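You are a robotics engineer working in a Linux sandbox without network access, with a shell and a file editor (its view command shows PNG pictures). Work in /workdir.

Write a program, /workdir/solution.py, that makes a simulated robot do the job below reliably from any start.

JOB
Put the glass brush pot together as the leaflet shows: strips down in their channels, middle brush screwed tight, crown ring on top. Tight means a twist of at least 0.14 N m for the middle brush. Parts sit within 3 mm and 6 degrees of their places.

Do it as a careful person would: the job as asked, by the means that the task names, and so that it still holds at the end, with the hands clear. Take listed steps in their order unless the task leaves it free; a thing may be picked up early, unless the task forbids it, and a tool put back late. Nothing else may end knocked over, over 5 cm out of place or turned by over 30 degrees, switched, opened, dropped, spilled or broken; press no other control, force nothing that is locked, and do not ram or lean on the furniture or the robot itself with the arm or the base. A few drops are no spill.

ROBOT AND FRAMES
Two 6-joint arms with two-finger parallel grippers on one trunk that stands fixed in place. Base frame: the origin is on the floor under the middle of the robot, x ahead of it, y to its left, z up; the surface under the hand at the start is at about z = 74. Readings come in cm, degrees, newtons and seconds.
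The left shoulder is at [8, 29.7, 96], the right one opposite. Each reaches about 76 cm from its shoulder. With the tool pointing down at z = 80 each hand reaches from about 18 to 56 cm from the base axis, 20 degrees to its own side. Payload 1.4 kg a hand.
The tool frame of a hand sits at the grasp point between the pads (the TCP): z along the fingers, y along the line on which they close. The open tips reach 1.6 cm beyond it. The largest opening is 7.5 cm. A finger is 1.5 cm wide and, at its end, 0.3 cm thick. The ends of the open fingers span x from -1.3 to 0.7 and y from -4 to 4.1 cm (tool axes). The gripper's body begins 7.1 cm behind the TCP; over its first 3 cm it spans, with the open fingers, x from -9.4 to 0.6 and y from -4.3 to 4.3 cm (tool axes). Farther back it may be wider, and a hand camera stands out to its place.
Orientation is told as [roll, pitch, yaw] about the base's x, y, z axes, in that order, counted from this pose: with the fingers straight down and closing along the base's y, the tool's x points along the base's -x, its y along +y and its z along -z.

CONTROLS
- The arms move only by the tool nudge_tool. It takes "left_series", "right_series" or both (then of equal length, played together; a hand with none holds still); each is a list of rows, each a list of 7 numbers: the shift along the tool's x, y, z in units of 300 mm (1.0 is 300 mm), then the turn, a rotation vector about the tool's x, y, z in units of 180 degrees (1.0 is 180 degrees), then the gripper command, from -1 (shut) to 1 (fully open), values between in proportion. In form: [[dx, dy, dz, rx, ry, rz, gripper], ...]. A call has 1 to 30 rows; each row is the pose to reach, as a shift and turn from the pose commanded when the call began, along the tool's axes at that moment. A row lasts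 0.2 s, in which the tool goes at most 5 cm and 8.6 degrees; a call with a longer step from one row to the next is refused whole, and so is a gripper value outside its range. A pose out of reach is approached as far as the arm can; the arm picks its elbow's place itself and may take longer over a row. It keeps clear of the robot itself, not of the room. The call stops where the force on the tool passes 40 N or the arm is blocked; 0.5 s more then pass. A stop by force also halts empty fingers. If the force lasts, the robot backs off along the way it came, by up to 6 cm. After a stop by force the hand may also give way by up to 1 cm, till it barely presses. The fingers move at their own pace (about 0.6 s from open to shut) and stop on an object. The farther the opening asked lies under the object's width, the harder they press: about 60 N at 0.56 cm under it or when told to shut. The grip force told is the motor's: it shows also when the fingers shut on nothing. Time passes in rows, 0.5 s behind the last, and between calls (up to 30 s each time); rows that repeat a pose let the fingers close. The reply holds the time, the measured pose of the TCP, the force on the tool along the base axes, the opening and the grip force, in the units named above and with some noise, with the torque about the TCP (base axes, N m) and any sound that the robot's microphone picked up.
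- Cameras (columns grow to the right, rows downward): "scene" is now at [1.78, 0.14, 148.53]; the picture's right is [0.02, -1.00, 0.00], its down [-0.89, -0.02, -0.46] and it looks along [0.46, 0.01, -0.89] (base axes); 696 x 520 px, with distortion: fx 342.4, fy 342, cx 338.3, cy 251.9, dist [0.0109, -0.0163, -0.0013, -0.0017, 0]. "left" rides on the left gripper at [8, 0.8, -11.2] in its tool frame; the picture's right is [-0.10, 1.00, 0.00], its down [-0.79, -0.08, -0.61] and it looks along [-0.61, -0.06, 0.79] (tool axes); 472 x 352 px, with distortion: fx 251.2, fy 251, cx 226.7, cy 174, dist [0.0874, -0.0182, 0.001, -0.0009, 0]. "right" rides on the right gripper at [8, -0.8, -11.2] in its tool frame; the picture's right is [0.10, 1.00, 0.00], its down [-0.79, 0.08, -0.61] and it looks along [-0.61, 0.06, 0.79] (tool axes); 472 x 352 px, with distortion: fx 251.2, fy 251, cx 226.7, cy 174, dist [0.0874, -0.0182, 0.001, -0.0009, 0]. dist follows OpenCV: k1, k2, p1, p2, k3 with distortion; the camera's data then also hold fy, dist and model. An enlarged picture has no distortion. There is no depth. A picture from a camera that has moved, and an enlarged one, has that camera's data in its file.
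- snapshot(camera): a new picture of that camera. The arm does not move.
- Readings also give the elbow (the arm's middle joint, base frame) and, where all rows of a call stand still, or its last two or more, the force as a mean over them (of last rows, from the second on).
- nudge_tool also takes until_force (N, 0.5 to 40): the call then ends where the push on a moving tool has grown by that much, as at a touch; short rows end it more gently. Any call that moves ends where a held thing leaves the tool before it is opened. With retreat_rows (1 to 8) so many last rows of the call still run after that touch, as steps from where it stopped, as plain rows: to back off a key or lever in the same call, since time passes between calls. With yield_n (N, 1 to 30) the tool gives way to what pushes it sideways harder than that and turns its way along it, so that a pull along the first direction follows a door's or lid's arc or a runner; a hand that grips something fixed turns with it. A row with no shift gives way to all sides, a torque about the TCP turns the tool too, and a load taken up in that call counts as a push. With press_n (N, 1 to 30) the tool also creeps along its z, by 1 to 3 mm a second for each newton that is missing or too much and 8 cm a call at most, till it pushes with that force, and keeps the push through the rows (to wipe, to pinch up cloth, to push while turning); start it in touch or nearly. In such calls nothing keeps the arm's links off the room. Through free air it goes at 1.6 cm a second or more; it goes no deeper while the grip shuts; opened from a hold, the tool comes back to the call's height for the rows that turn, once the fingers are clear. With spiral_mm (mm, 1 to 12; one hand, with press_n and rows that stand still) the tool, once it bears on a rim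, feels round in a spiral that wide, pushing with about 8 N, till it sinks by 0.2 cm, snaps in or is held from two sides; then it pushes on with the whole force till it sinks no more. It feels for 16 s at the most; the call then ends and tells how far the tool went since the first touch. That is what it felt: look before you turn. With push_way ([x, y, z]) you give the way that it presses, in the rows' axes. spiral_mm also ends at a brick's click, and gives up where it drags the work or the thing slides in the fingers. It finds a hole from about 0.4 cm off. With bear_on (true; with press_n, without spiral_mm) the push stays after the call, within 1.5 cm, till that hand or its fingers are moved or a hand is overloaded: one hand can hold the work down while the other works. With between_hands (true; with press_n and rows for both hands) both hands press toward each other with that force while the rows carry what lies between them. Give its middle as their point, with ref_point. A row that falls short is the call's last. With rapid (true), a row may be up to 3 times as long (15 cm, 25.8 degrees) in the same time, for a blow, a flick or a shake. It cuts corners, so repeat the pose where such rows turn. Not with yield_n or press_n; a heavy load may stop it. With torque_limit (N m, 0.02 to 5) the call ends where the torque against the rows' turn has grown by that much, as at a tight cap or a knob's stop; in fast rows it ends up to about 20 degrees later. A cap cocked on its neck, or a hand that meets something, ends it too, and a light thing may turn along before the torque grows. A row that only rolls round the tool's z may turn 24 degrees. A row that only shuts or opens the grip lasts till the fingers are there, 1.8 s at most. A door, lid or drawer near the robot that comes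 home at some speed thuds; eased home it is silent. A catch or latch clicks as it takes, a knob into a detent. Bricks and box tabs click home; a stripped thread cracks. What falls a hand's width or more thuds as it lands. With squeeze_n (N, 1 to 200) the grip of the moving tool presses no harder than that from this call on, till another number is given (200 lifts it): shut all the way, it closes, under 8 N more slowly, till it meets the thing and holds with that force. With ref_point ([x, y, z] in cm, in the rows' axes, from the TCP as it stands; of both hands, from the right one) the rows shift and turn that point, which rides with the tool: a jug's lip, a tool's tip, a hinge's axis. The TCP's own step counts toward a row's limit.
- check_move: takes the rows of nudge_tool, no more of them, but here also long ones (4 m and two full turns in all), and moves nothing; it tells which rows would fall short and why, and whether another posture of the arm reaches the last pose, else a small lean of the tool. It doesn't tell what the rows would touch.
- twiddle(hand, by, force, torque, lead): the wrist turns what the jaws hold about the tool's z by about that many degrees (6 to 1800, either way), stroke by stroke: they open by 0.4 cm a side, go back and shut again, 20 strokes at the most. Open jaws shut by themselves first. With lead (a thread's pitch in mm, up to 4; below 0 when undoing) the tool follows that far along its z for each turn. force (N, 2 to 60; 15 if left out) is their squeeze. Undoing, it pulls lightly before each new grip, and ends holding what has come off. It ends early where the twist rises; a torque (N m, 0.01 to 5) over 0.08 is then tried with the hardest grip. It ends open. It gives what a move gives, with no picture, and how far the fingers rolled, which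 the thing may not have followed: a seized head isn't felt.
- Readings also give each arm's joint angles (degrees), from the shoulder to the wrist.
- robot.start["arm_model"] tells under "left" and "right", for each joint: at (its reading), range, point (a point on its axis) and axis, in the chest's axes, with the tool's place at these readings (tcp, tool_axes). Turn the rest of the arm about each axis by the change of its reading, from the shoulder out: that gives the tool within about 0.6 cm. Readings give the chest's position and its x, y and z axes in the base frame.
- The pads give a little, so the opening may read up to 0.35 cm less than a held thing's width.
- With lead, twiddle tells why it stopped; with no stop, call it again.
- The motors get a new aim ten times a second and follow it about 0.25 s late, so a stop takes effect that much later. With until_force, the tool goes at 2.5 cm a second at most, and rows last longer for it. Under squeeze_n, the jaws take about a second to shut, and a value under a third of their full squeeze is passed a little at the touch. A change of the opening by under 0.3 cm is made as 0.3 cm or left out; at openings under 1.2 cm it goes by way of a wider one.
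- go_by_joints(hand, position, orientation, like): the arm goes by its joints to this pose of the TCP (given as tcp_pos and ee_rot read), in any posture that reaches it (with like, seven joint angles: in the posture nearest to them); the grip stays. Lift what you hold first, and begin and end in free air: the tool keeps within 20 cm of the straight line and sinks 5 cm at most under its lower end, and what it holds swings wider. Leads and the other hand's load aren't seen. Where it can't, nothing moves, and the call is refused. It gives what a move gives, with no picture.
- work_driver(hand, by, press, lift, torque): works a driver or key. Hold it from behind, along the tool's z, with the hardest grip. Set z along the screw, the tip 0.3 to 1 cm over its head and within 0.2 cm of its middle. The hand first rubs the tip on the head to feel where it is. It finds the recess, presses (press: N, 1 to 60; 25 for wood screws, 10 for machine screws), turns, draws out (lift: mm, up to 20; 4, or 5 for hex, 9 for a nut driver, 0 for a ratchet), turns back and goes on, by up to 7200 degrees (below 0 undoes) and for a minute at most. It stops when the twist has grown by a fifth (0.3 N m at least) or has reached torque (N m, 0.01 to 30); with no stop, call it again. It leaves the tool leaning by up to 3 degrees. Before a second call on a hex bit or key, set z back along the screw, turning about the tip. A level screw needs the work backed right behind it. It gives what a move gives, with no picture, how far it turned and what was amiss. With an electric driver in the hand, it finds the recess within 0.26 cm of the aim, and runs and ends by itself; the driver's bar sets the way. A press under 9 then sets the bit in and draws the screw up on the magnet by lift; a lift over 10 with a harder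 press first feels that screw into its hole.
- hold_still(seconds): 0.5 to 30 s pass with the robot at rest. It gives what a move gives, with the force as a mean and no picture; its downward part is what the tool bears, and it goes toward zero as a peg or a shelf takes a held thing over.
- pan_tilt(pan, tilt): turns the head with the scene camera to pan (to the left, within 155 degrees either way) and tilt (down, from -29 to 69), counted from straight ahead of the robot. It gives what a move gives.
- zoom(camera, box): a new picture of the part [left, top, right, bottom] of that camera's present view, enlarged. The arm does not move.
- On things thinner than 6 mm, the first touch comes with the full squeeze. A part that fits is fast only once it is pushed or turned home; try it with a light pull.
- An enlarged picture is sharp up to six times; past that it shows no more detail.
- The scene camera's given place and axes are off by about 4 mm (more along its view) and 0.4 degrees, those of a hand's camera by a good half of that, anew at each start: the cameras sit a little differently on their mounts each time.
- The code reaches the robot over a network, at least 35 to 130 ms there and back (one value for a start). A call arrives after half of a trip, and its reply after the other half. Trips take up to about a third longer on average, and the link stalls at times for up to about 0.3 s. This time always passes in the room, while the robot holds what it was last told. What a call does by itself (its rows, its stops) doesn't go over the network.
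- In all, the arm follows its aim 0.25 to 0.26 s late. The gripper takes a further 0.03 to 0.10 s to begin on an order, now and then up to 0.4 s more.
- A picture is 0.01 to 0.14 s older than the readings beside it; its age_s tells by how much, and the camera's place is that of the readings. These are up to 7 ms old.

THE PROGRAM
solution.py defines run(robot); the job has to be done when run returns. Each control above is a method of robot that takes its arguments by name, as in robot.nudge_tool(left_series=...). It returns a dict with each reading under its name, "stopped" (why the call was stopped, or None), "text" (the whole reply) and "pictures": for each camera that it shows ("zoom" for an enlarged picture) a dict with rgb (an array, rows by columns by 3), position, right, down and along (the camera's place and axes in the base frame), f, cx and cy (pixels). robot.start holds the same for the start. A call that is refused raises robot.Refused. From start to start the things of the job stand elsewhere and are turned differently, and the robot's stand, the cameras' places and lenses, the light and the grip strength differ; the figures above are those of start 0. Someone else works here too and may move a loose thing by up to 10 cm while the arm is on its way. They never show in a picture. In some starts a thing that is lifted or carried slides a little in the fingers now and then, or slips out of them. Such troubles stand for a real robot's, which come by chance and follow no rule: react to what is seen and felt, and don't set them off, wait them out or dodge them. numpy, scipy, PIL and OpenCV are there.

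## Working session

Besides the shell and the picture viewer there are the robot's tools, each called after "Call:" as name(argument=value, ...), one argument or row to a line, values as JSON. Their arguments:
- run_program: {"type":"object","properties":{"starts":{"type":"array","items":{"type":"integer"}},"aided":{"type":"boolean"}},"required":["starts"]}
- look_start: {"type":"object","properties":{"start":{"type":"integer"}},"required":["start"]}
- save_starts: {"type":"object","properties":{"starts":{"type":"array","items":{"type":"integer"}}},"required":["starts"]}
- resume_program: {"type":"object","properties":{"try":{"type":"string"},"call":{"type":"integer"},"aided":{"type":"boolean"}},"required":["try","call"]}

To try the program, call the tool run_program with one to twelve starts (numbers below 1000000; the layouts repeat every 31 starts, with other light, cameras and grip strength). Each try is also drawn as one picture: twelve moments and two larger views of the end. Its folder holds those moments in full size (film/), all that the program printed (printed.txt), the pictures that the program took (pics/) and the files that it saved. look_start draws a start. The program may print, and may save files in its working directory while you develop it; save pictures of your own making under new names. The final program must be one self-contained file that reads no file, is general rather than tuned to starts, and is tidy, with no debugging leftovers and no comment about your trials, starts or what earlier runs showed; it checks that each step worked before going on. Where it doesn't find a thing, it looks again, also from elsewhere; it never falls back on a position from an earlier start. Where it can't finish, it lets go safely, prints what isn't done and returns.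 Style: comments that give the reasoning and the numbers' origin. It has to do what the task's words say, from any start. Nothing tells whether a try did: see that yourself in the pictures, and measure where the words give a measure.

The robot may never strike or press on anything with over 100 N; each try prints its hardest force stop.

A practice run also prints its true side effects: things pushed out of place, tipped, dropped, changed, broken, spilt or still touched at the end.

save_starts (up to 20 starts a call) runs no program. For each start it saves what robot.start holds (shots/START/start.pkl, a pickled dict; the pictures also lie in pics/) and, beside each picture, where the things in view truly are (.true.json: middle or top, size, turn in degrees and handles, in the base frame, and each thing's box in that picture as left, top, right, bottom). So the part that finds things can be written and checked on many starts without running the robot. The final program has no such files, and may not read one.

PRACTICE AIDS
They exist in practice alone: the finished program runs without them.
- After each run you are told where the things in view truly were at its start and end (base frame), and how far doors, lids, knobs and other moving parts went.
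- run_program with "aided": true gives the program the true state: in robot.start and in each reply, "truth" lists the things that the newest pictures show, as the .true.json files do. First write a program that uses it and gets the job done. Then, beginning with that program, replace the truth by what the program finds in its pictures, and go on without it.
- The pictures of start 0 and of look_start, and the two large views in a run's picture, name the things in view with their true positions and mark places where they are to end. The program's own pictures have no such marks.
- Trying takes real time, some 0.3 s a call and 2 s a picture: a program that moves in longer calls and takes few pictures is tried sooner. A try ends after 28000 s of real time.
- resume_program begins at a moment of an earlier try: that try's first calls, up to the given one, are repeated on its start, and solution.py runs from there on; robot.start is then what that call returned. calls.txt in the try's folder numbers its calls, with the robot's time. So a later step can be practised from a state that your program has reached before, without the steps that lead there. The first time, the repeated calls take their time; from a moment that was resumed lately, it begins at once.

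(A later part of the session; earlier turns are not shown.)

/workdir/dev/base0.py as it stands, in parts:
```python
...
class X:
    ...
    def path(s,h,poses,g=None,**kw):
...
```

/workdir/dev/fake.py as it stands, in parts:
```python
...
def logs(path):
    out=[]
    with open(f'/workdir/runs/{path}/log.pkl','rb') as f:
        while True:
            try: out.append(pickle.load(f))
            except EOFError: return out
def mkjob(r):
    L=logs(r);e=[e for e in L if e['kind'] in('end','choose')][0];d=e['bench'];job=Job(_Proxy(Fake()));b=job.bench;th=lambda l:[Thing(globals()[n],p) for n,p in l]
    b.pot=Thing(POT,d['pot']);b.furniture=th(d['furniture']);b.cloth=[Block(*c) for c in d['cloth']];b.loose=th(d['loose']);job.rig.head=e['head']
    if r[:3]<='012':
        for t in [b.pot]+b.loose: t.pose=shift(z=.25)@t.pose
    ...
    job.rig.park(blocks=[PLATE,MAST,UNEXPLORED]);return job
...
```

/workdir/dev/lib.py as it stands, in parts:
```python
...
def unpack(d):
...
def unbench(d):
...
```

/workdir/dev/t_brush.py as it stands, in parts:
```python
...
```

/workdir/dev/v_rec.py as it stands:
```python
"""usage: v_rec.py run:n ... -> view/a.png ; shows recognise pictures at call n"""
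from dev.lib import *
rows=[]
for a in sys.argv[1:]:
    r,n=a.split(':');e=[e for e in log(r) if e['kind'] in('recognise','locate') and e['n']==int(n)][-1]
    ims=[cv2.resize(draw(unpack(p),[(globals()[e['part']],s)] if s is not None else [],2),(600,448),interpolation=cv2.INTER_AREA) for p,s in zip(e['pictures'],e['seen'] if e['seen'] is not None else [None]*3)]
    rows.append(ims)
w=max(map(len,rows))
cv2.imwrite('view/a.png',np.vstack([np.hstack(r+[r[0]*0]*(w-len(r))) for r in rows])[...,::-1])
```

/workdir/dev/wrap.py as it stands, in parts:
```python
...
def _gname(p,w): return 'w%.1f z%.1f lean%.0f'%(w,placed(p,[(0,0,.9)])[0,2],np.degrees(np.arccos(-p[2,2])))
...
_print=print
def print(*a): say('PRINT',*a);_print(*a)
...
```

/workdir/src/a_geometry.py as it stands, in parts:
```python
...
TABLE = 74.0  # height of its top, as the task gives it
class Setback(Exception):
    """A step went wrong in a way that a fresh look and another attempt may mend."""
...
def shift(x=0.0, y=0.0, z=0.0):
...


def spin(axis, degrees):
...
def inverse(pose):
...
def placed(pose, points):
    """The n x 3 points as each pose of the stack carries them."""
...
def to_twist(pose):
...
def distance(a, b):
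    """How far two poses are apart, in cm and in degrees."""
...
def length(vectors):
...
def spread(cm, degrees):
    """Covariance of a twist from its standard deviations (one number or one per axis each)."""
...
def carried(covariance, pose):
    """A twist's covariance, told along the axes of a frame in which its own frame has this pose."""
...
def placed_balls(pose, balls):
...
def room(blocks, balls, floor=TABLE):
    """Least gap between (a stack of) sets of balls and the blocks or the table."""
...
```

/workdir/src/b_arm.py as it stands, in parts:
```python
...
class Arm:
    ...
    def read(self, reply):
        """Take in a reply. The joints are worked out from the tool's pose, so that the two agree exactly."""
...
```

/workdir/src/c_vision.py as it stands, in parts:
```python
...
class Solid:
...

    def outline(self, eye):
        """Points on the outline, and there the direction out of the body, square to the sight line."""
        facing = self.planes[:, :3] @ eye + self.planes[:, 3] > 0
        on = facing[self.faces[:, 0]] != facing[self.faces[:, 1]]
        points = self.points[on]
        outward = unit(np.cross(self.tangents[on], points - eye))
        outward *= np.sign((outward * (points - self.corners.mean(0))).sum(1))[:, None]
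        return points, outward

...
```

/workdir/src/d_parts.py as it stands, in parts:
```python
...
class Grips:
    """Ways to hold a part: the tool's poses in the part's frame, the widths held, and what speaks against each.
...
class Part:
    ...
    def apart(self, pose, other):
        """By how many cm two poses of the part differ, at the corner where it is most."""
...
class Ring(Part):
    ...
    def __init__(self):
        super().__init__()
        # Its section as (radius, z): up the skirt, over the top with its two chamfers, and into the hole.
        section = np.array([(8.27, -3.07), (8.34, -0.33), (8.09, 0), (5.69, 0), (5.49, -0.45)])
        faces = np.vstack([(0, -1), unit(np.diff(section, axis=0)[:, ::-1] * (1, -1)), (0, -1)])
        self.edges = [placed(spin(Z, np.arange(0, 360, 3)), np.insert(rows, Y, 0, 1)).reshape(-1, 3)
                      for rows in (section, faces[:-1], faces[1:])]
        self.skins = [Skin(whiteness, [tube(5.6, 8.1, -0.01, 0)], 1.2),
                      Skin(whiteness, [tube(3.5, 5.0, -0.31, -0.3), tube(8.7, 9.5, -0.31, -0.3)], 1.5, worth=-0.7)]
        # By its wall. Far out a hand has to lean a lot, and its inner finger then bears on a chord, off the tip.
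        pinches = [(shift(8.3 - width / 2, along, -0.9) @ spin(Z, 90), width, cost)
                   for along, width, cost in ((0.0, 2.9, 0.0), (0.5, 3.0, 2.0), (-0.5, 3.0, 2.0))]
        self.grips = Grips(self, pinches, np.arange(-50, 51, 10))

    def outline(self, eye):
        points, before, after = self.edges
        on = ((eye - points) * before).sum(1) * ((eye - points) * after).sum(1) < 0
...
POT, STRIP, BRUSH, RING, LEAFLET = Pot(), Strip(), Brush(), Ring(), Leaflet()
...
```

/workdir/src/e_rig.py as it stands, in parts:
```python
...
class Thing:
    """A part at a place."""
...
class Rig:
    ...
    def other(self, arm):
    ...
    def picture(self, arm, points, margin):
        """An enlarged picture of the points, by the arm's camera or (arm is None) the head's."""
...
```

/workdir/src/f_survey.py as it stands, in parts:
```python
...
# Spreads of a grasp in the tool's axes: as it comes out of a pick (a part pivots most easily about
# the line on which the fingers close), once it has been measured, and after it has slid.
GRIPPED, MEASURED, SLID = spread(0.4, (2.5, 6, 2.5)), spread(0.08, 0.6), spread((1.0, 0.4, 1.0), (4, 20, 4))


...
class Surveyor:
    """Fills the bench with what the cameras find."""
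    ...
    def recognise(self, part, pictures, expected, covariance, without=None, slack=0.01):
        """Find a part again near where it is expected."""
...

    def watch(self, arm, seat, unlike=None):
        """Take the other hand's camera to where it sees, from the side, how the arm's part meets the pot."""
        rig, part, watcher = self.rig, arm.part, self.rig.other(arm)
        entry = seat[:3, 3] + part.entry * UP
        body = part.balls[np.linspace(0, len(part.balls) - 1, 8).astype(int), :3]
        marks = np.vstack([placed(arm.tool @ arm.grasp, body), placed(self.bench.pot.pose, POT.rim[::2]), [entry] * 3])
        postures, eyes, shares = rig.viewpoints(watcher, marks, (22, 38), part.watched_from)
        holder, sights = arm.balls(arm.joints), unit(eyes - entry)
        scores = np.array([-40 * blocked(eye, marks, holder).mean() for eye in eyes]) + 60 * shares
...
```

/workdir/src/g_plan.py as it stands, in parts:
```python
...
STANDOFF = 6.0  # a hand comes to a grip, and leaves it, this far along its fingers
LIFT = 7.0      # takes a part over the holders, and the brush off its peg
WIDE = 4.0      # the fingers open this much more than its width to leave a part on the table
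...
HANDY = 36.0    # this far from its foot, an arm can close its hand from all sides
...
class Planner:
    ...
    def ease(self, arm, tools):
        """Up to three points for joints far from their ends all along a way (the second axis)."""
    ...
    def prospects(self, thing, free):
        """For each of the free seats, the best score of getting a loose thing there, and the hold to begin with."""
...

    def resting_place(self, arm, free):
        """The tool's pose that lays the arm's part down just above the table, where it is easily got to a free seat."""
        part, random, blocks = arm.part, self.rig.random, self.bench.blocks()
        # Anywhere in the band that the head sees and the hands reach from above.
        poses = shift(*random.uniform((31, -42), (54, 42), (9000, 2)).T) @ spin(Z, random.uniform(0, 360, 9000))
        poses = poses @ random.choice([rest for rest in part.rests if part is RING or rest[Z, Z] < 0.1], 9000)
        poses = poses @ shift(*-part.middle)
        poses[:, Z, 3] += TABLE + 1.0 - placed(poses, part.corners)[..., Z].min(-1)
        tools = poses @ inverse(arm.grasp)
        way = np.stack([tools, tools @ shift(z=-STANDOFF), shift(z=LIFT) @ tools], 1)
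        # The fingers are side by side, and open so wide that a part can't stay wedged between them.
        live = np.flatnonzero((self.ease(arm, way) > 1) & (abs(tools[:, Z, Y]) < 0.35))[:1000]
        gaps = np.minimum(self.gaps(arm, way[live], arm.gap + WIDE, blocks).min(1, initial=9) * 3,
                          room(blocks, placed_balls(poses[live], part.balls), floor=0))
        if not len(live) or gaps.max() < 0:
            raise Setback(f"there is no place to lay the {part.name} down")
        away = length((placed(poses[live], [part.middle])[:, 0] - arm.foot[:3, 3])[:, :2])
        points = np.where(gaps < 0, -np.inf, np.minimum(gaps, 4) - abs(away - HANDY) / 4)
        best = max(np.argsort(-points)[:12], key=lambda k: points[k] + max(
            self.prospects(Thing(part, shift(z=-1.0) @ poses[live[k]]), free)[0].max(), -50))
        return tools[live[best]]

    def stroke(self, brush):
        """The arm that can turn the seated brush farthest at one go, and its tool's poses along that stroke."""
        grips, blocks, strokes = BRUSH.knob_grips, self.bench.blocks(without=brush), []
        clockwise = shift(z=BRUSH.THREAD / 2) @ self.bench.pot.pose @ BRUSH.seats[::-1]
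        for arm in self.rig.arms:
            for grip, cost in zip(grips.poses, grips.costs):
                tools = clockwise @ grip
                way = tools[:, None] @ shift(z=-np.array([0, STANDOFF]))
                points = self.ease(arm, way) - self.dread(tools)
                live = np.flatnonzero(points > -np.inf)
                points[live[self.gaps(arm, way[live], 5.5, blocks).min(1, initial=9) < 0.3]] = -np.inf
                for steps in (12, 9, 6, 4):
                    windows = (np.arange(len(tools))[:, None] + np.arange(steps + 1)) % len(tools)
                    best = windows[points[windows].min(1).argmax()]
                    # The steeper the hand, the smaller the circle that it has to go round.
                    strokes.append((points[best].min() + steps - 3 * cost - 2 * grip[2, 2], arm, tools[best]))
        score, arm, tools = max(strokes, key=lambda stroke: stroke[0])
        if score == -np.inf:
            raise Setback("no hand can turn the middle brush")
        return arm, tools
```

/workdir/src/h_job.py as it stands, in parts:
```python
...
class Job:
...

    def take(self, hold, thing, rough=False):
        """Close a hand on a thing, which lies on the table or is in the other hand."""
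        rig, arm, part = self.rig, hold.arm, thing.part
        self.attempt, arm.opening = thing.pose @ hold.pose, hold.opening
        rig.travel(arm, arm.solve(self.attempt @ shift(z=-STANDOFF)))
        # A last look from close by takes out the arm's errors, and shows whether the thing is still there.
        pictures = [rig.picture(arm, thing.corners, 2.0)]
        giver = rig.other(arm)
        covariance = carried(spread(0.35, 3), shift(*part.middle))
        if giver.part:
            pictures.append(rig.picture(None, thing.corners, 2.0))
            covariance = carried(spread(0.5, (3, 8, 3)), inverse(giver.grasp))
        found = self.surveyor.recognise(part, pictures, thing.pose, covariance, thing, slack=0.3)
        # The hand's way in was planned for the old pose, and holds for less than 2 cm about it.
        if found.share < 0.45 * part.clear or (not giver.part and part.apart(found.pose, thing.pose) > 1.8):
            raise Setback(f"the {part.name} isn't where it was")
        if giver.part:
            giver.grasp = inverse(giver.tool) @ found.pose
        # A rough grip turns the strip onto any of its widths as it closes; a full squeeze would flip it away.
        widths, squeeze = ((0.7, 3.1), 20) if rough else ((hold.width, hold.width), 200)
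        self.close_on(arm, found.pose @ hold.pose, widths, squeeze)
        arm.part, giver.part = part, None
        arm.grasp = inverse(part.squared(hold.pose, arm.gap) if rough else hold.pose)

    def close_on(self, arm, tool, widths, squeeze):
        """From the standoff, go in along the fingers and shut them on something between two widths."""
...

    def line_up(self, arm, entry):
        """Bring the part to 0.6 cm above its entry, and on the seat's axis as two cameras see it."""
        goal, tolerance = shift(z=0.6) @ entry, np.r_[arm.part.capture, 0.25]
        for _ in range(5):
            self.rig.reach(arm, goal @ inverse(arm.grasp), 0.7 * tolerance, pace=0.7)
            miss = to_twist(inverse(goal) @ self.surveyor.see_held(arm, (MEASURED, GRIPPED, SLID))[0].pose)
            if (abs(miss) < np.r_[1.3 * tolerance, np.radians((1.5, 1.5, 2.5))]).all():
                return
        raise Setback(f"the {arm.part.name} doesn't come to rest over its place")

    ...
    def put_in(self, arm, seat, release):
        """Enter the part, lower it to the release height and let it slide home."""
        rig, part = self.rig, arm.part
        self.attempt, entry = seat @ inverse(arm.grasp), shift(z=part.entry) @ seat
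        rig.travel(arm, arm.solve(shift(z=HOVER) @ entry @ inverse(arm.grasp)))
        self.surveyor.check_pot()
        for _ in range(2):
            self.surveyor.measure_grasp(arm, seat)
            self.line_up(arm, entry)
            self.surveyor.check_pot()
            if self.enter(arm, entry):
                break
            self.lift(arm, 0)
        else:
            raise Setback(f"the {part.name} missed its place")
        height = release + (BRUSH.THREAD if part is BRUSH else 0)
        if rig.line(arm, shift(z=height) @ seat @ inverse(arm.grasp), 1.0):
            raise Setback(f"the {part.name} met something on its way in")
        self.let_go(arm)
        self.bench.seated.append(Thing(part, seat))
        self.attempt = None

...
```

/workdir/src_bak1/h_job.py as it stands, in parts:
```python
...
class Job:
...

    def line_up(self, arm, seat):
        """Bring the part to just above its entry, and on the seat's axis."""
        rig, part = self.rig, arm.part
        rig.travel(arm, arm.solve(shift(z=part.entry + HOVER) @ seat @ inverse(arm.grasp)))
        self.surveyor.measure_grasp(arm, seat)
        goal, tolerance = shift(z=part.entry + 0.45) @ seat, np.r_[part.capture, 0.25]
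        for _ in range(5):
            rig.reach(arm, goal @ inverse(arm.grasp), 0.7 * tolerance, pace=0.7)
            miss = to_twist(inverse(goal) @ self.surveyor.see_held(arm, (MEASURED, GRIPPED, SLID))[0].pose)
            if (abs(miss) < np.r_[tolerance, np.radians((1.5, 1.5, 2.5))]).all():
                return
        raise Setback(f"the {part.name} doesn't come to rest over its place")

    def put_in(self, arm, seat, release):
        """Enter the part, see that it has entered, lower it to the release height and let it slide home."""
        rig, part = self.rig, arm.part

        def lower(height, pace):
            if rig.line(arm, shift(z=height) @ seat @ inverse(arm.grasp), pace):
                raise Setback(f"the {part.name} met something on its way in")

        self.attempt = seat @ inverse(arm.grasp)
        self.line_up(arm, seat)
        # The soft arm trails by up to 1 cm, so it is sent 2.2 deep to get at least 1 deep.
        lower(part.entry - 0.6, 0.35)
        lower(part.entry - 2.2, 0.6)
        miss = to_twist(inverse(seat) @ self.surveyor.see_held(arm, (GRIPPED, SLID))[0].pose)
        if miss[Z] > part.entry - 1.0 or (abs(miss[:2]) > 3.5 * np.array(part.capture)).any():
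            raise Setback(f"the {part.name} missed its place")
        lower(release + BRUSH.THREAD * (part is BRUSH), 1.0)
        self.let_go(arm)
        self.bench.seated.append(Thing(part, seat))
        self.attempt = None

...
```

View /workdir/view/a.png

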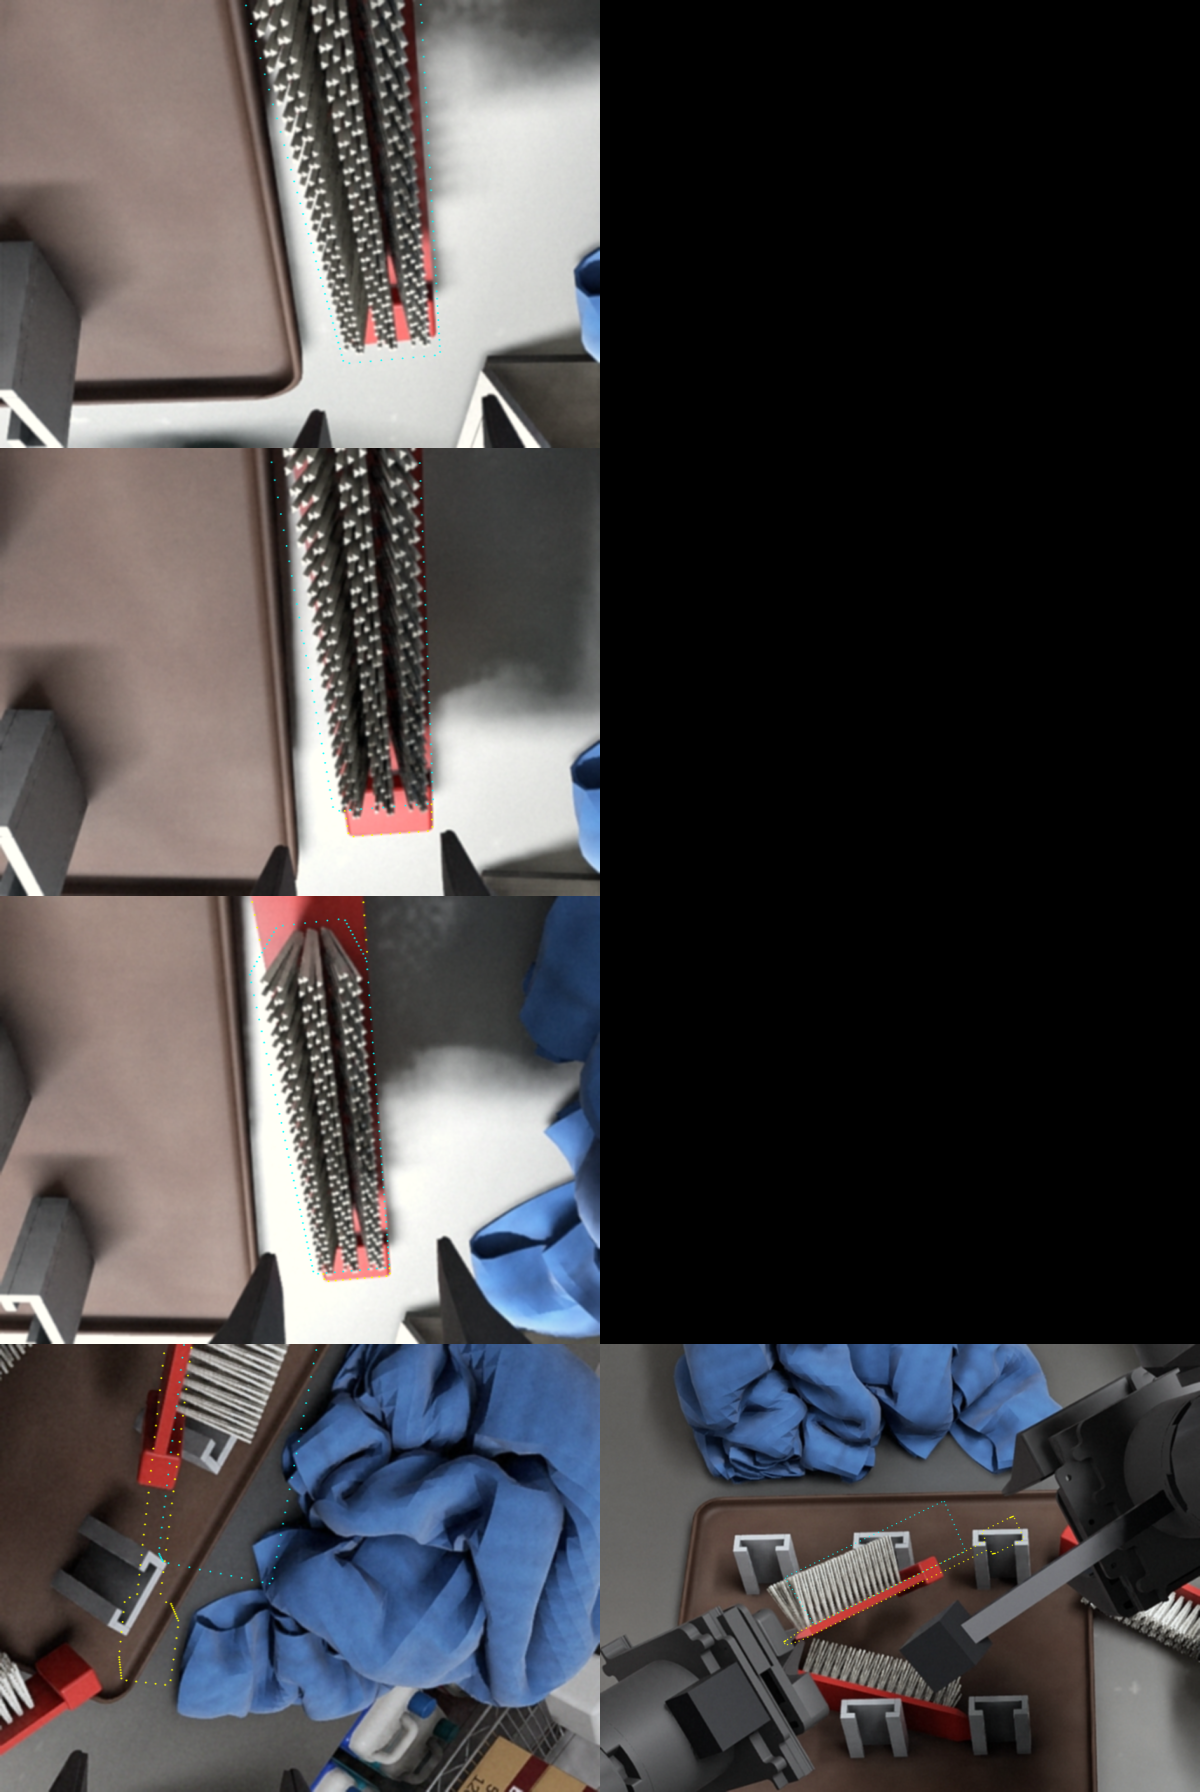

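```bash
cd /workdir && for f in runs/01[789]_start*/trace.txt runs/02*_start*/trace.txt; do awk -v f=$(basename $(dirname $f)) '/TAKE ROUGH/{if(s)print s; match($0,/roll -?[0-9]+/);a=substr($0,RSTART,RLENGTH);match($0,/w[0-9.]+ z[-0-9.]+/);s=f" "a" "substr($0,RSTART,RLENGTH);n=0;next} s&&/  gap/&&n<2{s=s" gap "$NF} s&&/recog/{n++; if(n==2){sub(/.*recog STRIP/,"");sub(/like.*/,"");s=s" |"$0}} s&&/PRINT|LAY DOWN|LINE UP/{sub(/^\[[^]]*\] /,"");print s" => "substr($0,1,50);s=""}' $f; done | cut -c1-190
```

```text
017_start0 roll 150 w1.4 z0.5 gap 0.32 => LAY DOWN
017_start1 roll 165 w1.6 z12.2 gap 1.26 => LAY DOWN
017_start1 roll 150 w2.0 z12.3 gap 1.23 => LAY DOWN
017_start12 roll -75 w2.2 z8.3 gap 1.84 => LAY DOWN
017_start16 roll -30 w1.4 z0.7 gap 0.31 => LAY DOWN
017_start16 roll -150 w1.0 z0.3 gap 0.31 => LAY DOWN
017_start18 roll -15 w0.8 z0.7 gap 0.32 => LAY DOWN
017_start18 roll 30 w1.0 z0.6 gap 0.32 => LAY DOWN
017_start18 roll 30 w1.0 z0.8 => PRINT Setback: the fingers closed to 0.0 cm on som
017_start2 roll 135 w2.0 z0.5 gap 0.34 => LAY DOWN
017_start5 roll 165 w0.7 z0.4 gap 0.34 => LAY DOWN
017_start6 roll 30 w1.0 z0.8 => PRINT Setback: the fingers closed to 0.0 cm on som
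017_start6 roll 15 w1.6 z12.3 gap 1.25 => LAY DOWN
018_start1 roll 172 w1.5 z12.2 gap 1.26 | [-0.03  0.69 -0.26] [ 4.   0.5 -0.2] share 0.73 [76. 46.]  => LINE UP right [ 57.79 -17.33  75.8 ] q [  -5.   40
018_start1 roll 142 w2.4 z12.4 gap 1.44 => PRINT Setback: the strip slipped out of the left h
018_start11 roll -8 w0.5 z0.3 gap 0.31 | [ 0.03  0.06 -0.1 ] [ 0.1 -0.1 -0. ] share 0.90 [ 80. 109.]  => LINE UP right [57.46 -9.88 75.8 ] q [ 12.  27.  -6
018_start12 roll -83 w2.0 z8.4 gap 1.84 | [ 0.42  0.74 -0.3 ] [ -0.    0.7 -11.3] share 0.73 [43. 76.]  => LINE UP right [ 59.33 -13.57  75.8 ] q [ 24.  22. 
018_start18 roll -15 w0.8 z0.4 gap 0.28 | [ 0.14 -0.45 -0.02] [-0.5 -0.8  0.9] share 0.89 [78. 69.]  => LINE UP right [ 59.25 -17.31  75.8 ] q [  13.   16
018_start18 roll 30 w1.0 z0.3 gap 0.28 | [-0.4   0.08  0.18] [ 3.6 -4.1 -0.9] share 0.90 [ 52. 117.]  => LINE UP right [50.87 -9.16 75.8 ] q [ 16.  31. -23
018_start18 roll 23 w0.8 z0.4 gap 0.32 | [ 0.15  0.31 -0.09] [ 0.7  0.3 -0.7] share 0.95 [96. 75.]  => LINE UP right [ 59.25 -17.31  75.8 ] q [ 14.  29. 
018_start2 roll 142 w1.7 z0.1 gap 0.35 | [-0.21 -0.32 -0.28] [-10.    0.1   0. ] share 0.94 [65. 61.]  => LINE UP right [ 59.33 -19.75  75.8 ] q [ 13.  27. 
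018_start3 roll -83 w2.1 z8.4 gap 1.84 | [ 0.03 -0.11  0.09] [ 0.8  2.3 -1.8] share 0.84 [68. 82.]  => LINE UP right [51.89 -4.12 75.8 ] q [ 25.  14.  14
018_start5 roll 172 w0.6 z0.1 gap 0.34 | [0.29 0.09 0.02] [ 1.  -0.7 -0.3] share 0.89 [ 89. 106.]  => LINE UP right [49.91 -4.28 75.8 ] q [ 24.  26. -14
018_start9 roll -15 w0.8 z0.3 => PRINT Setback: the strip isn't where it was.
018_start9 roll 158 w0.8 z0.1 gap 0.34 | [ 0.08 -0.47 -0.02] [ 1.5 -0.5 -0.1] share 0.97 [71. 68.]  => LINE UP right [55.93 -5.05 75.8 ] q [ 29.  34. -24
018_start9 roll 23 w1.1 z0.4 gap 0.27 | [-0.21 -0.33  0.29] [ 8.3  4.  -0. ] share 0.94 [63. 75.]  => LINE UP right [51.6   0.13 75.8 ] q [ 26.  37. -32
019_start18 roll -15 w0.8 z0.4 gap 0.32 | [ 0.21 -0.3   0.18] [-0.2  0.4  2.2] share 0.90 [77. 73.]  => LINE UP right [ 59.25 -17.31  75.8 ] q [  13.   16
019_start18 roll 30 w1.0 z0.4 gap 0.80 | [-0.22  0.09  0.18] [1.9 4.2 0.1] share 0.93 [70. 78.]  => PRINT Setback: the right arm is held back.
019_start18 roll 30 w1.0 z0.4 gap 0.32 | [ 0.3   0.32 -0.08] [ 0.8 -0.5  1.8] share 0.81 [68. 64.]  => LINE UP right [ 63.96 -12.47  75.8 ] q [  3.  52. 
019_start20 roll -8 w3.2 z3.7 gap 3.04 | [-0.17 -0.25 -0.43] [-0.6  1.2  5.7] share 0.89 [51. 53.]  => LINE UP right [ 56.63 -10.79  75.8 ] q [ 22.  31. 
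019_start31 roll -22 w1.1 z0.3 gap 0.32 | [-0.02  0.4   0.03] [ 3.5 -0.7  0.7] share 0.96 [84. 75.]  => LINE UP right [48.54  1.26 75.8 ] q [ 23.  29. -11
019_start33 roll -30 w2.0 z12.3 gap 1.26 | [-0.18 -1.92  0.36] [-9.2 -0.4  0. ] share 0.97 [64. 58.]  => LINE UP right [ 66.12 -21.4   75.8 ] q [ 10.  32. 
019_start37 roll -158 w1.7 z12.2 gap 1.26 | [-0.17 -3.38 -0.03] [-13.7  -0.1  -0.3] share 0.91 [11. 66.]  => LINE UP left [45.84 -7.08 75.8 ] q [-37.  34. -26.
019_start47 roll -38 w1.3 z0.4 gap 0.20 | [ 0.19 -0.21  0.46] [-5.  -2.9 -0.1] share 0.97 [86. 82.]  => LINE UP right [ 55.36 -10.82  75.8 ] q [ 10.  26. 
019_start47 roll 30 w1.0 z0.4 gap 0.30 | [0.06 0.12 0.17] [1.2 1.4 0.2] share 0.92 [109. 111.]  => LINE UP right [43.25 -4.86 75.8 ] q [ 30.  23. -16
021_start32 roll -8 w0.6 z0.2 gap 0.32 | [-0.68 -0.31 -0.1 ] [ 6.6 -2.2 -4.9] share 0.23 [ 7. 32.]  => PRINT Setback: the strip isn't where it was.
021_start32 roll 172 w1.5 z12.2 gap 1.26 | [ 0.07 -0.57 -0.26] [-0.6 -1.  -0.1] share 0.95 [15. 67.]  => LINE UP left [ 47.44 -12.2   75.8 ] q [-51.  36. -
021_start34 roll -83 w2.1 z8.4 => PRINT Setback: the strip isn't where it was.
021_start34 roll -98 w2.1 z3.4 gap 1.80 | [ 0.76 -0.64 -0.51] [-0.6 -2.3  7.1] share 0.95 [61. 89.]  => LINE UP right [52.05 -4.08 75.8 ] q [ 26.  23.  -9
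021_start36 roll 172 w0.6 z0.1 gap 0.34 | [ 0.12  0.12 -0.16] [ 1.  -0.7  0.2] share 0.89 [ 77. 109.]  => LINE UP right [50.29 -4.12 75.8 ] q [ 21.  18.   8
021_start40 roll -15 w1.6 z12.3 gap 1.24 | [-0.41  4.56  0.69] [16.8  0.9  1.3] share 0.97 [63. 69.]  => PRINT Setback: the right arm is held back.
021_start40 roll 30 w1.0 z0.4 gap 0.28 => PRINT Setback: the strip slipped out of the left h
021_start43 roll -83 w2.0 z8.4 gap 1.86 | [ 0.14  0.43 -0.3 ] [ 0.3  1.6 -9.2] share 0.95 [71. 94.]  => LINE UP right [ 59.41 -13.77  75.8 ] q [ 24.  22. 
021_start49 roll -15 w0.8 z0.4 gap 0.32 | [ 0.11 -0.35  0.13] [ 0.1 -0.   1.7] share 0.79 [66. 62.]  => LINE UP right [ 58.7  -18.09  75.8 ] q [  14.   16
021_start49 roll 37 w1.3 z0.3 gap 0.31 | [-0.03 -0.06 -0.  ] [ 6.6 -4.3 -0.3] share 0.96 [ 64. 115.]  => LINE UP right [50.4  -9.86 75.8 ] q [ 16.  31. -23
021_start49 roll 30 w1.0 z0.4 gap 0.29 | [-0.12  0.19 -0.12] [-0.4  0.1  0.3] share 0.85 [71. 69.]  => LINE UP right [ 63.45 -13.29  75.8 ] q [  3.  52. 
021_start51 roll -8 w3.2 z3.7 gap 3.01 | [-0.02  0.34 -0.5 ] [-0.1 -0.1  1.2] share 0.88 [76. 98.]  => LINE UP right [ 54.02 -16.96  75.8 ] q [  6.  15. 
```

```bash
cd /workdir && cat > dev/t_hand.py <<'E'
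import sys,glob,os
_argv=sys.argv;sys.argv=['x']
exec(open('/workdir/dev/t_brush.py').read())
rows=[];tried=[]
for d in sorted(glob.glob('/workdir/runs/0[12][0-9]_start*')):
    r=os.path.basename(d)
    if r<'018' or not os.path.exists(d+'/log.pkl'): continue
    tk=None
    for e in logs(r):
        if e['kind']=='take': tk=e
        elif e['kind']=='recognise' and tk is not None:
            if len(e['pictures'])==2: rows.append((*distance(tk['pose']@tk['hold'],e['pose']@tk['hold']),r,e['n']))
            tk=None
rows.sort()
_print(len(rows));a=np.array([r[:2] for r in rows]);_print(np.percentile(a,[50,75,90,95],axis=0))
for r in rows[-14:]: _print('%.1f cm %.0f deg'%r[:2],*r[2:])
E
./py dev/t_hand.py
```

```text
157
[[0.32 1.31]
 [0.44 2.22]
 [0.77 4.94]
 [1.63 9.2 ]]
0.8 cm 2 deg 018_start9 284
0.8 cm 9 deg 021_start32 251
1.0 cm 6 deg 019_start47 329
1.1 cm 11 deg 018_start12 357
1.5 cm 5 deg 018_start18 314
1.6 cm 9 deg 019_start33 387
1.8 cm 8 deg 021_start49 273
2.0 cm 10 deg 018_start2 358
2.1 cm 8 deg 021_start32 226
2.3 cm 9 deg 018_start9 334
2.7 cm 14 deg 019_start37 382
3.9 cm 17 deg 021_start40 358
5.8 cm 27 deg 021_start48 213
12.6 cm 52 deg 021_start32 236
```

```bash
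cd /workdir && cat > /tmp/e.py <<'E'
from dev.ed import *
sub('f','''    def watch(self, arm, seat, unlike=None):''','''    def last_look(self, arm, thing):
        """The pose of a thing that a hand is about to take, as that hand's camera sees it from close by."""
        rig, part, giver = self.rig, thing.part, self.rig.other(arm)
        pictures, doubts = [rig.picture(arm, thing.corners, 2.0)], [carried(spread(0.35, 3), shift(*part.middle))]
        if giver.part:
            pictures.append(rig.picture(None, thing.corners, 4.0))
            doubts = [carried(doubt, inverse(giver.grasp)) for doubt in (spread(0.5, (3, 8, 3)), SWUNG)]
        for doubt in doubts:
            found = self.recognise(part, pictures, thing.pose, doubt, thing, slack=0.3)
            # Seen from the bristles' side, a strip may show no outline at all; its colours then have to vouch for it.
            if found.share > 0.45 * part.clear or (found.tried < 15 and found.likeness > 0):
                return found.pose
        raise Setback(f"the {part.name} isn't where it was")

    def watch(self, arm, seat, unlike=None):''')
sub('f','''# the line on which the fingers close), once it has been measured, and after it has slid.
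GRIPPED, MEASURED, SLID = spread(0.4, (2.5, 6, 2.5)), spread(0.08, 0.6), spread((1.0, 0.4, 1.0), (4, 20, 4))
''','''# the line on which the fingers close), once it has been measured, after it has slid, and after it
# has swung round under its own weight.
GRIPPED, MEASURED = spread(0.4, (2.5, 6, 2.5)), spread(0.08, 0.6)
SLID, SWUNG = spread((1.0, 0.4, 1.0), (4, 20, 4)), spread((1.0, 0.4, 1.0), (4, 40, 4))
''')
cut('h','''        # A last look from close by''','''        # A rough grip turns''','''        # The look takes out the arm's errors, and shows whether the thing is still there.
        pose, giver = self.surveyor.last_look(arm, thing), rig.other(arm)
        if giver.part:
            giver.grasp = inverse(giver.tool) @ pose
        # The way in was planned for the old pose, and is free for no more than this about it.
        cm, degrees = distance(self.attempt, pose @ hold.pose)
        if (cm > 2.0 or degrees > 12) if giver.part else part.apart(pose, thing.pose) > 1.8:
            raise Setback(f"the {part.name} has shifted")
''')
sub('h',"self.close_on(arm, found.pose @ hold.pose,","self.close_on(arm, pose @ hold.pose,")
cut('g','''    def resting_place''','''    def stroke''','''    def resting_places(self, arm, tilt):
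        """Random poses of the arm's part 1 cm above the table, tilted off a rest by up to so much, and their scores."""
        part, random, blocks, count = arm.part, self.rig.random, self.bench.blocks(), 9000
        rests = [rest for rest in part.rests if part is RING or rest[Z, Z] < 0.1]
        # Anywhere in the band that the head sees and the hands reach from above.
        x, y, heading, pitch = random.uniform((31, -42, 0, -tilt), (54, 42, 360, tilt), (count, 4)).T
        poses = shift(x, y) @ spin(Z, heading) @ spin(Y, pitch) @ random.choice(rests, count)
        poses = poses @ random.choice(part.turns, count) @ shift(*-part.middle)
        poses[:, Z, 3] += TABLE + 1.0 - placed(poses, part.corners)[..., Z].min(-1)
        tools = poses @ inverse(arm.grasp)
        way = np.stack([tools, tools @ shift(z=-STANDOFF), shift(z=LIFT) @ tools], 1)
        # The fingers are side by side, and open so wide that a part can't stay wedged between them.
        live = np.flatnonzero((self.ease(arm, way) > 1) & (abs(tools[:, Z, Y]) < 0.35))[:1000]
        loads = placed_balls(shift(z=np.array([0, LIFT])) @ poses[live, None], part.balls)
        gaps = np.minimum(self.gaps(arm, way[live], arm.gap + WIDE, blocks) * 3, room(blocks, loads, 0).min(1)[:, None])
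        live, gaps = live[(gaps > 0).all(1)], gaps[(gaps > 0).all(1)].min(1)
        away = length(np.c_[x, y][live] - arm.foot[:2, 3])
        return poses[live], np.minimum(gaps, 4) - abs(away - HANDY) / 4

    def resting_place(self, arm, free):
        """The tool's pose that lays the arm's part down, where it is easily got to a free seat."""
        def prospect(pose):
            return max(self.prospects(Thing(arm.part, shift(z=-1.0) @ pose), free)[0].max(), -50)

        # A hand that holds a part lengthwise can't lay it flat; one end then has to touch down first.
        for tilt in (0, 30, 60):
            poses, points = self.resting_places(arm, tilt)
            if len(poses):
                best = max(np.argsort(-points)[:12], key=lambda index: points[index] + prospect(poses[index]))
                return poses[best] @ inverse(arm.grasp)
        raise Setback(f"there is no place to lay the {arm.part.name} down")

''')
cut('d','''        # By its wall. Far out''','''    def outline(self, eye):
        points, before''','''        # By its wall. Far out a hand has to lean a lot, and its inner finger then bears on a chord, off the tip.
        pinches = [(shift(6.85, 0, -0.9) @ spin(Z, 90) @ spin(Y, lean), 2.9, 0.0) for lean in range(-30, 31, 10)]
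        pinches += [(shift(6.8, -0.5 * np.sign(lean), -0.9) @ spin(Z, 90) @ spin(Y, lean), 3.0, 2.0)
                    for lean in (-50, -40, 40, 50)]
        self.grips = Grips(self, pinches, [0])

''')
E
./py /tmp/e.py; cat > dev/t_swung.py <<'E'
import sys
_argv=sys.argv;sys.argv=['x']
exec(open('/workdir/dev/t_brush.py').read())
_print([_gname(q,w) for q,w in zip(RING.grips.poses,RING.grips.widths)])
# lay-down for every grip
job=mkjob('019_start18');p=job.planner
for part in (STRIP,BRUSH,RING):
  for arm in job.rig.arms[1:]:
    out=[]
    for k in np.random.default_rng(0).permutation(len(part.grips.poses))[:60]:
        arm.part=part;arm.grasp=inverse(part.turns[(7*k)%len(part.turns)]@part.grips.poses[k]);arm.gap=part.grips.widths[k]
        for tilt in (0,30,60,None):
            if tilt is None or len(p.resting_places(arm,tilt)[0]): break
        if tilt!=0: out.append((_gname(part.grips.poses[k],arm.gap),tilt))
    _print(part.name,len(part.grips.poses),out)
E
./py dev/t_swung.py; sed -n 1,60p dev/lib.py
```

```text
['w2.9 z-0.9 lean30', 'w2.9 z-0.6 lean30', 'w2.9 z-0.9 lean20', 'w2.9 z-0.6 lean20', 'w2.9 z-0.6 lean10', 'w2.9 z-0.6 lean10', 'w2.9 z-0.9 lean20', 'w2.9 z-0.6 lean20', 'w2.9 z-0.9 lean30', 'w2.9 z-0.6 lean30', 'w3.0 z-1.0 lean50', 'w3.0 z-0.8 lean50', 'w3.0 z-1.0 lean40', 'w3.0 z-0.7 lean40', 'w3.0 z-1.0 lean40', 'w3.0 z-0.7 lean40', 'w3.0 z-1.0 lean50', 'w3.0 z-0.8 lean50']
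strip 598 [('w3.1 z6.0 lean165', 30), ('w2.4 z12.3 lean30', 30), ('w3.1 z3.0 lean150', 30), ('w2.4 z2.8 lean135', 30), ('w2.4 z9.0 lean30', 30), ('w3.1 z5.6 lean150', 30), ('w1.3 z12.6 lean30', 30), ('w3.1 z3.0 lean165', 30), ('w2.4 z12.2 lean45', 30), ('w2.4 z12.3 lean30', 30), ('w3.1 z5.6 lean165', 30), ('w1.3 z12.6 lean15', 30), ('w2.4 z11.9 lean165', 30), ('w3.1 z3.0 lean30', 30), ('w2.4 z12.6 lean0', 30), ('w3.1 z3.0 lean150', 30), ('w2.4 z5.6 lean165', 30), ('w2.4 z6.0 lean0', 30), ('w3.1 z5.7 lean180', 30)]
middle brush 127 [('w5.0 z9.9 lean15', 30), ('w5.0 z9.5 lean15', 30), ('w5.0 z9.5 lean0', 30), ('w3.0 z14.3 lean0', 30), ('w3.0 z14.3 lean30', 30), ('w3.0 z14.4 lean15', 30), ('w5.0 z9.8 lean30', 30), ('w5.0 z3.4 lean30', 30), ('w5.0 z9.8 lean15', 30), ('w3.0 z14.0 lean30', 30), ('w3.0 z14.1 lean30', 30), ('w3.0 z14.4 lean30', 30), ('w3.0 z14.0 lean15', 30), ('w5.0 z6.4 lean30', 30), ('w3.0 z14.3 lean0', 30), ('w5.0 z9.5 lean30', 30)]
crown ring 18 []
import glob
for f in sorted(glob.glob('/workdir/src/[a-z]_*.py')): exec(compile(open(f).read(),f,'exec'))
from dev.tools import survey, show, load, pics
import pickle,time,sys
np.set_printoptions(precision=2,suppress=True,linewidth=160)
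def draw(pic,items,scale=2,im=None):
    if im is None: im=cv2.resize(np.clip(pic.rgb,0,255).astype(np.uint8),None,fx=scale,fy=scale,interpolation=cv2.INTER_CUBIC)
    for model,pose in items:
        for c,p,o in model.outline(placed(inverse(pose),[pic.eye])[0]):
            for u in (pic.project(placed(pose,p))+.5)*scale-.5: cv2.circle(im,tuple(np.round(np.clip(u,-1e4,1e4)*16).astype(int)),14,(255,255,0) if model is not BRUSH else (0,255,0),-1,cv2.LINE_AA,4)
        if model is STRIP:
            p,o=STRIP.tufts.outline(placed(inverse(pose),[pic.eye])[0])
            for u in (pic.project(placed(pose,p))+.5)*scale-.5: cv2.circle(im,tuple(np.round(np.clip(u,-1e4,1e4)*16).astype(int)),12,(0,255,255),-1,cv2.LINE_AA,4)
        for b in getattr(model,'fittings',[]):
            for u in (pic.project(placed(pose,b.corners()))+.5)*scale-.5: cv2.circle(im,tuple(np.round(u*16).astype(int)),24,(0,255,0),-1,cv2.LINE_AA,4)
    return im
def log(path):
    out=[]
    with open(f'/workdir/runs/{path}/log.pkl','rb') as f:
        while True:
            try: out.append(pickle.load(f))
            except EOFError: return out
def unpack(d):
    d=dict(d);d['rgb']=cv2.imdecode(d['rgb'],-1);p=Picture(d,d['pose'],d['balance'],d['blockers']);p.joints,p.play=d['joints'],d['play'];return p
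def unbench(d):
    b=Bench();th=lambda l:[Thing(globals()[n],p) for n,p in l]
    b.pot=Thing(POT,d['pot']);b.furniture=th(d['furniture']);b.cloth=[Block(*c) for c in d['cloth']];b.loose=th(d['loose']);b.seated=th(d['seated']);return b
```

```bash
cd /workdir && cat > dev/t_swung2.py <<'E'
from dev.lib import *
for r,n in (('021_start32',226),('021_start48',213),('021_start32',236)):
    e=[e for e in log(r) if e['kind']=='recognise' and e['n']==n][-1]
    s=Surveyor.__new__(Surveyor);s.bench=unbench(e['bench']);pics=[unpack(p) for p in e['pictures']]
    g=[a['grasp'] for a in e['arms'] if a['part']][0]
    for d in (spread(0.5,(3,8,3)),SLID,SWUNG):
        f=s.recognise(STRIP,pics,e['expected'],carried(d,inverse(g)),None,slack=.3)
        t=to_twist(inverse(e['expected'])@f.pose);print(r,n,t[:3],np.degrees(t[3:]),f.share,f.counts,f.likeness)
E
./py dev/t_swung2.py
```

```text
021_start32 226 [-0.08 -1.03 -1.02] [52.31 -4.76 -3.45] 0.9019607843137255 [40. 52.] 7.8576117
021_start32 226 [-0.06 -0.66 -0.12] [57.65 -4.99 -3.43] 0.9523809523809523 [43. 57.] 9.557482
021_start32 226 [-0.07 -0.6  -0.  ] [58.31 -4.96 -3.41] 0.9519230769230769 [43. 56.] 9.559702
021_start48 213 [0.06 0.21 0.24] [27.33 -0.1  -1.07] 0.5163934426229508 [33. 30.] 5.8071566
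021_start48 213 [-0.01  0.18  0.27] [27.34  0.37 -1.95] 0.5491803278688525 [35. 32.] 5.863544
021_start48 213 [-0.02  0.19  0.27] [27.4   0.33 -1.94] 0.5772357723577236 [35. 36.] 5.856986
021_start32 236 [ 0.28 -1.08 -1.72] [52.14 -4.29 -3.56] 0.8333333333333334 [37. 13.] 4.4806075
021_start32 236 [ 0.22 -0.38 -1.15] [55.47 -4.07 -3.26] 0.8983050847457628 [39. 14.] 4.739699
021_start32 236 [ 0.19 -0.17 -0.82] [57.35 -4.03 -3.11] 0.864406779661017 [37. 14.] 4.7714334
```

```bash
cd /workdir && cat > /tmp/e.py <<'E'
from dev.ed import *
sub('f','''# the line on which the fingers close), once it has been measured, after it has slid, and after it
# has swung round under its own weight.
GRIPPED, MEASURED = spread(0.4, (2.5, 6, 2.5)), spread(0.08, 0.6)
SLID, SWUNG = spread((1.0, 0.4, 1.0), (4, 20, 4)), spread((1.0, 0.4, 1.0), (4, 40, 4))
''','''# the line on which the fingers close), once it has been measured, and after it has slid.
GRIPPED, MEASURED, SLID = spread(0.4, (2.5, 6, 2.5)), spread(0.08, 0.6), spread((1.0, 0.4, 1.0), (4, 20, 4))
''')
sub('f',"(spread(0.5, (3, 8, 3)), SWUNG)","(spread(0.5, (3, 8, 3)), SLID)")
E
./py /tmp/e.py; cat > dev/t_slid.py <<'E'
from dev.lib import *
import os
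rows=[]
for d in sorted(glob.glob('/workdir/runs/0[12][0-9]_start*')):
    r=os.path.basename(d)
    if r<'018' or not os.path.exists(d+'/log.pkl'): continue
    first=None;skip=False;worst=None
    for e in log(r):
        if e['kind'] in('take','seats'):
            if worst: rows.append(worst)
            first=None;worst=None;skip=e['kind']=='take'
        elif e['kind']=='recognise':
            if skip: skip=False;continue
            g=[a['grasp'] for a in e['arms'] if a['part']]
            if not g: continue
            if first is None: first=g[0]
            w=(*distance(inverse(first),inverse(g[0]))[::-1],r,e['n'],e['part'])
            if worst is None or w>worst: worst=w
rows.sort();a=np.array([r[:2] for r in rows]);print(len(rows),np.percentile(a,[50,75,90,95],axis=0))
for r in rows[-16:]: print('%.0f deg %.1f cm'%r[:2],*r[2:])
E
./py dev/t_slid.py
```

```text
303 [[1.11 0.22]
 [1.81 0.33]
 [3.26 0.45]
 [3.81 0.53]]
4 deg 0.2 cm 021_start32 464 BRUSH
4 deg 0.2 cm 021_start42 319 STRIP
4 deg 0.3 cm 019_start18 102 STRIP
4 deg 0.4 cm 019_start15 484 BRUSH
4 deg 0.4 cm 018_start18 336 STRIP
4 deg 0.2 cm 021_start40 164 STRIP
4 deg 0.2 cm 021_start32 103 STRIP
4 deg 0.3 cm 021_start49 145 STRIP
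4 deg 0.2 cm 019_start20 439 STRIP
5 deg 0.6 cm 021_start40 605 BRUSH
5 deg 0.3 cm 019_start15 120 STRIP
5 deg 0.2 cm 018_start18 140 STRIP
6 deg 0.3 cm 019_start38 118 STRIP
6 deg 0.4 cm 019_start15 154 STRIP
7 deg 0.4 cm 018_start4 152 STRIP
7 deg 0.5 cm 019_start20 488 BRUSH
```

```bash
cd /workdir && cat > /tmp/e.py <<'E'
from dev.ed import *
cut('h','''        if giver.part:
            giver.grasp = inverse(giver.tool) @ pose''','''        # A rough grip turns''','''        if giver.part:
            giver.grasp = inverse(giver.tool) @ pose
            self.check_plan(part, pose @ hold.pose)
        elif part.apart(pose, thing.pose) > 1.8:
            raise Setback(f"the {part.name} has been moved")
''')
sub('h','''    def take(self, hold, thing, rough=False):''','''    def check_plan(self, part, tool):
        """A way is known to be free only near the pose that it was planned for: 2 cm, or 12 degrees at 10 cm."""
        cm, degrees = distance(self.attempt, tool)
        if cm > 2.0 or degrees > 12:
            raise Setback(f"the {part.name} has slid in the fingers")

    def take(self, hold, thing, rough=False):''')
sub('h','''    def line_up(self, arm, entry):''','''    def line_up(self, arm, seat):''')
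sub('h','''        goal, tolerance = shift(z=0.6) @ entry, np.r_[arm.part.capture, 0.25]
        for _ in range(5):
''','''        goal, tolerance = shift(z=arm.part.entry + 0.6) @ seat, np.r_[arm.part.capture, 0.25]
        for _ in range(5):
            self.check_plan(arm.part, seat @ inverse(arm.grasp))
''')
sub('h',"self.line_up(arm, entry)","self.line_up(arm, seat)")
E
./py /tmp/e.py; sed -n '/^\[361 /,/^\[430 /p' runs/021_start39/trace.txt | cut -c1-200 | tail -32; ./py dev/v_rec.py 021_start39:402
```

```text
[387 t590 r1784 c147]   held off seat [-0.08  0.52  1.96] [ 1.  -1.9 -0.1] vs truth [-0.09  0.07  0.15]
[390 t598 r1803 c150]   POT NOT SEEN left
[392 t598 r1808 c151]   recog BRUSH [-0.13 -0.    0.11] [ 0.1 -0.7 -0.3] share 0.41 [50. 30. 53.] like 24.46 sd [0.04 0.08 0.03]
[392 t598 r1808 c151]   held off seat [-0.27  0.38  2.04] [ 0.8 -1.3 -0.3] vs truth [-0.03 -0.09  0.24]
[393 t601 r1812 c151]   reach right 1 calls, off [ 0.08 -0.03  0.12] 0.59 F [-0.1 -0.7  1. ] misses []
[395 t601 r1815 c151]   recog BRUSH [-0.   -0.02 -0.02] [-0.   0.1  0. ] share 0.36 [40. 34.] like 16.91 sd [0.05 0.09 0.05]
[395 t601 r1815 c151]   held off seat [ 0.1  -0.07  0.7 ] [ 0.2 -0.4 -0.1] vs truth [-0.  -0.   0.2]
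[396 t601 r1818 c151]   pot now [-0. -0. -0.] [0. 0. 0.] share 0.73 tried 112.00
[397 t603 r1820 c151]     step [-0.05  0.02  0.26]
[398 t604 r1821 c151]     step [-0.07  0.04 -0.09]
[399 t605 r1823 c151]     step [ 0.08 -0.08 -0.27]
[402 t606 r1829 c152]   recog BRUSH [ 0.1  -0.45 -0.19] [-1.2 -0.3  0.1] share 0.31 [36. 28.] like 16.40 sd [0.09 0.19 0.11]
[402 t606 r1829 c152]   recog BRUSH [-0.02 -0.15 -0.14] [0.2 0.3 0.4] share 0.32 [36. 28.] like 14.45 sd [0.09 0.19 0.13]
[402 t606 r1829 c152] PRINT Setback: the middle brush isn't where the hand should hold it.
[408 t618 r1853 c152]   pot now [-0. -0. -0.] [0. 0. 0.] share 0.78 tried 254.00
[409 t618 r1855 c153] SEATS middle brush [0] 0.05/5/0.82
[409 t618 r1855 c153] LINE UP right [ 45.89 -13.22  75.8 ] q [ 35.   7.  17. -68. -40. -28.]
[412 t623 r1866 c153]   pot now [-0.   -0.01 -0.  ] [0. 0. 0.] share 0.73 tried 181.00
[415 t630 r1883 c156]   POT NOT SEEN left
[417 t630 r1887 c157]   recog BRUSH [ 0.18  0.08 -0.23] [ 0.5 -0.5  0.1] share 0.66 [127.  20.] like 14.15 sd [0.03 0.05 0.03]
[417 t630 r1887 c157]   held off seat [ 0.29 -0.09  2.01] [ 0.4 -0.5 -0.1] vs truth [ 0.03 -0.02  0.01]
[419 t637 r1903 c160]   POT NOT SEEN left
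[421 t637 r1907 c160]   recog BRUSH [ 0.05 -0.01 -0.11] [ 0.3 -0.  -0.8] share 0.59 [ 61.  23. 117.] like 14.81 sd [0.03 0.04 0.02]
[421 t637 r1907 c160]   held off seat [ 0.24 -0.14  2.  ] [ 0.4 -0.3 -1. ] vs truth [ 0.02 -0.08  0.  ]
[423 t642 r1911 c160]   reach right 2 calls, off [ 0.01  0.   -0.05] 0.16 F [-2.1 -2.5 -1.6] misses [0.27]
[425 t642 r1914 c160]   recog BRUSH [-0.14  0.05  0.01] [ 0.3  0.5 -0.1] share 0.46 [67. 15.] like 2.26 sd [0.07 0.05 0.04]
[425 t642 r1914 c160]   held off seat [-0.11  0.04  0.57] [ 0.3  0.3 -0.1] vs truth [-0.06 -0.   -0.03]
[426 t642 r1916 c161]   pot now [-0.   -0.01 -0.  ] [0.  0.  0.1] share 0.76 tried 156.00
[427 t643 r1918 c161]     step [-0.06  0.09  0.5 ]
[428 t644 r1920 c161]     step [-0.07 -0.06 -0.13]
[429 t645 r1921 c161]     step [ 0.02  0.05 -0.14]
[430 t646 r1923 c161]     step [-0.05  0.02 -0.52]
```

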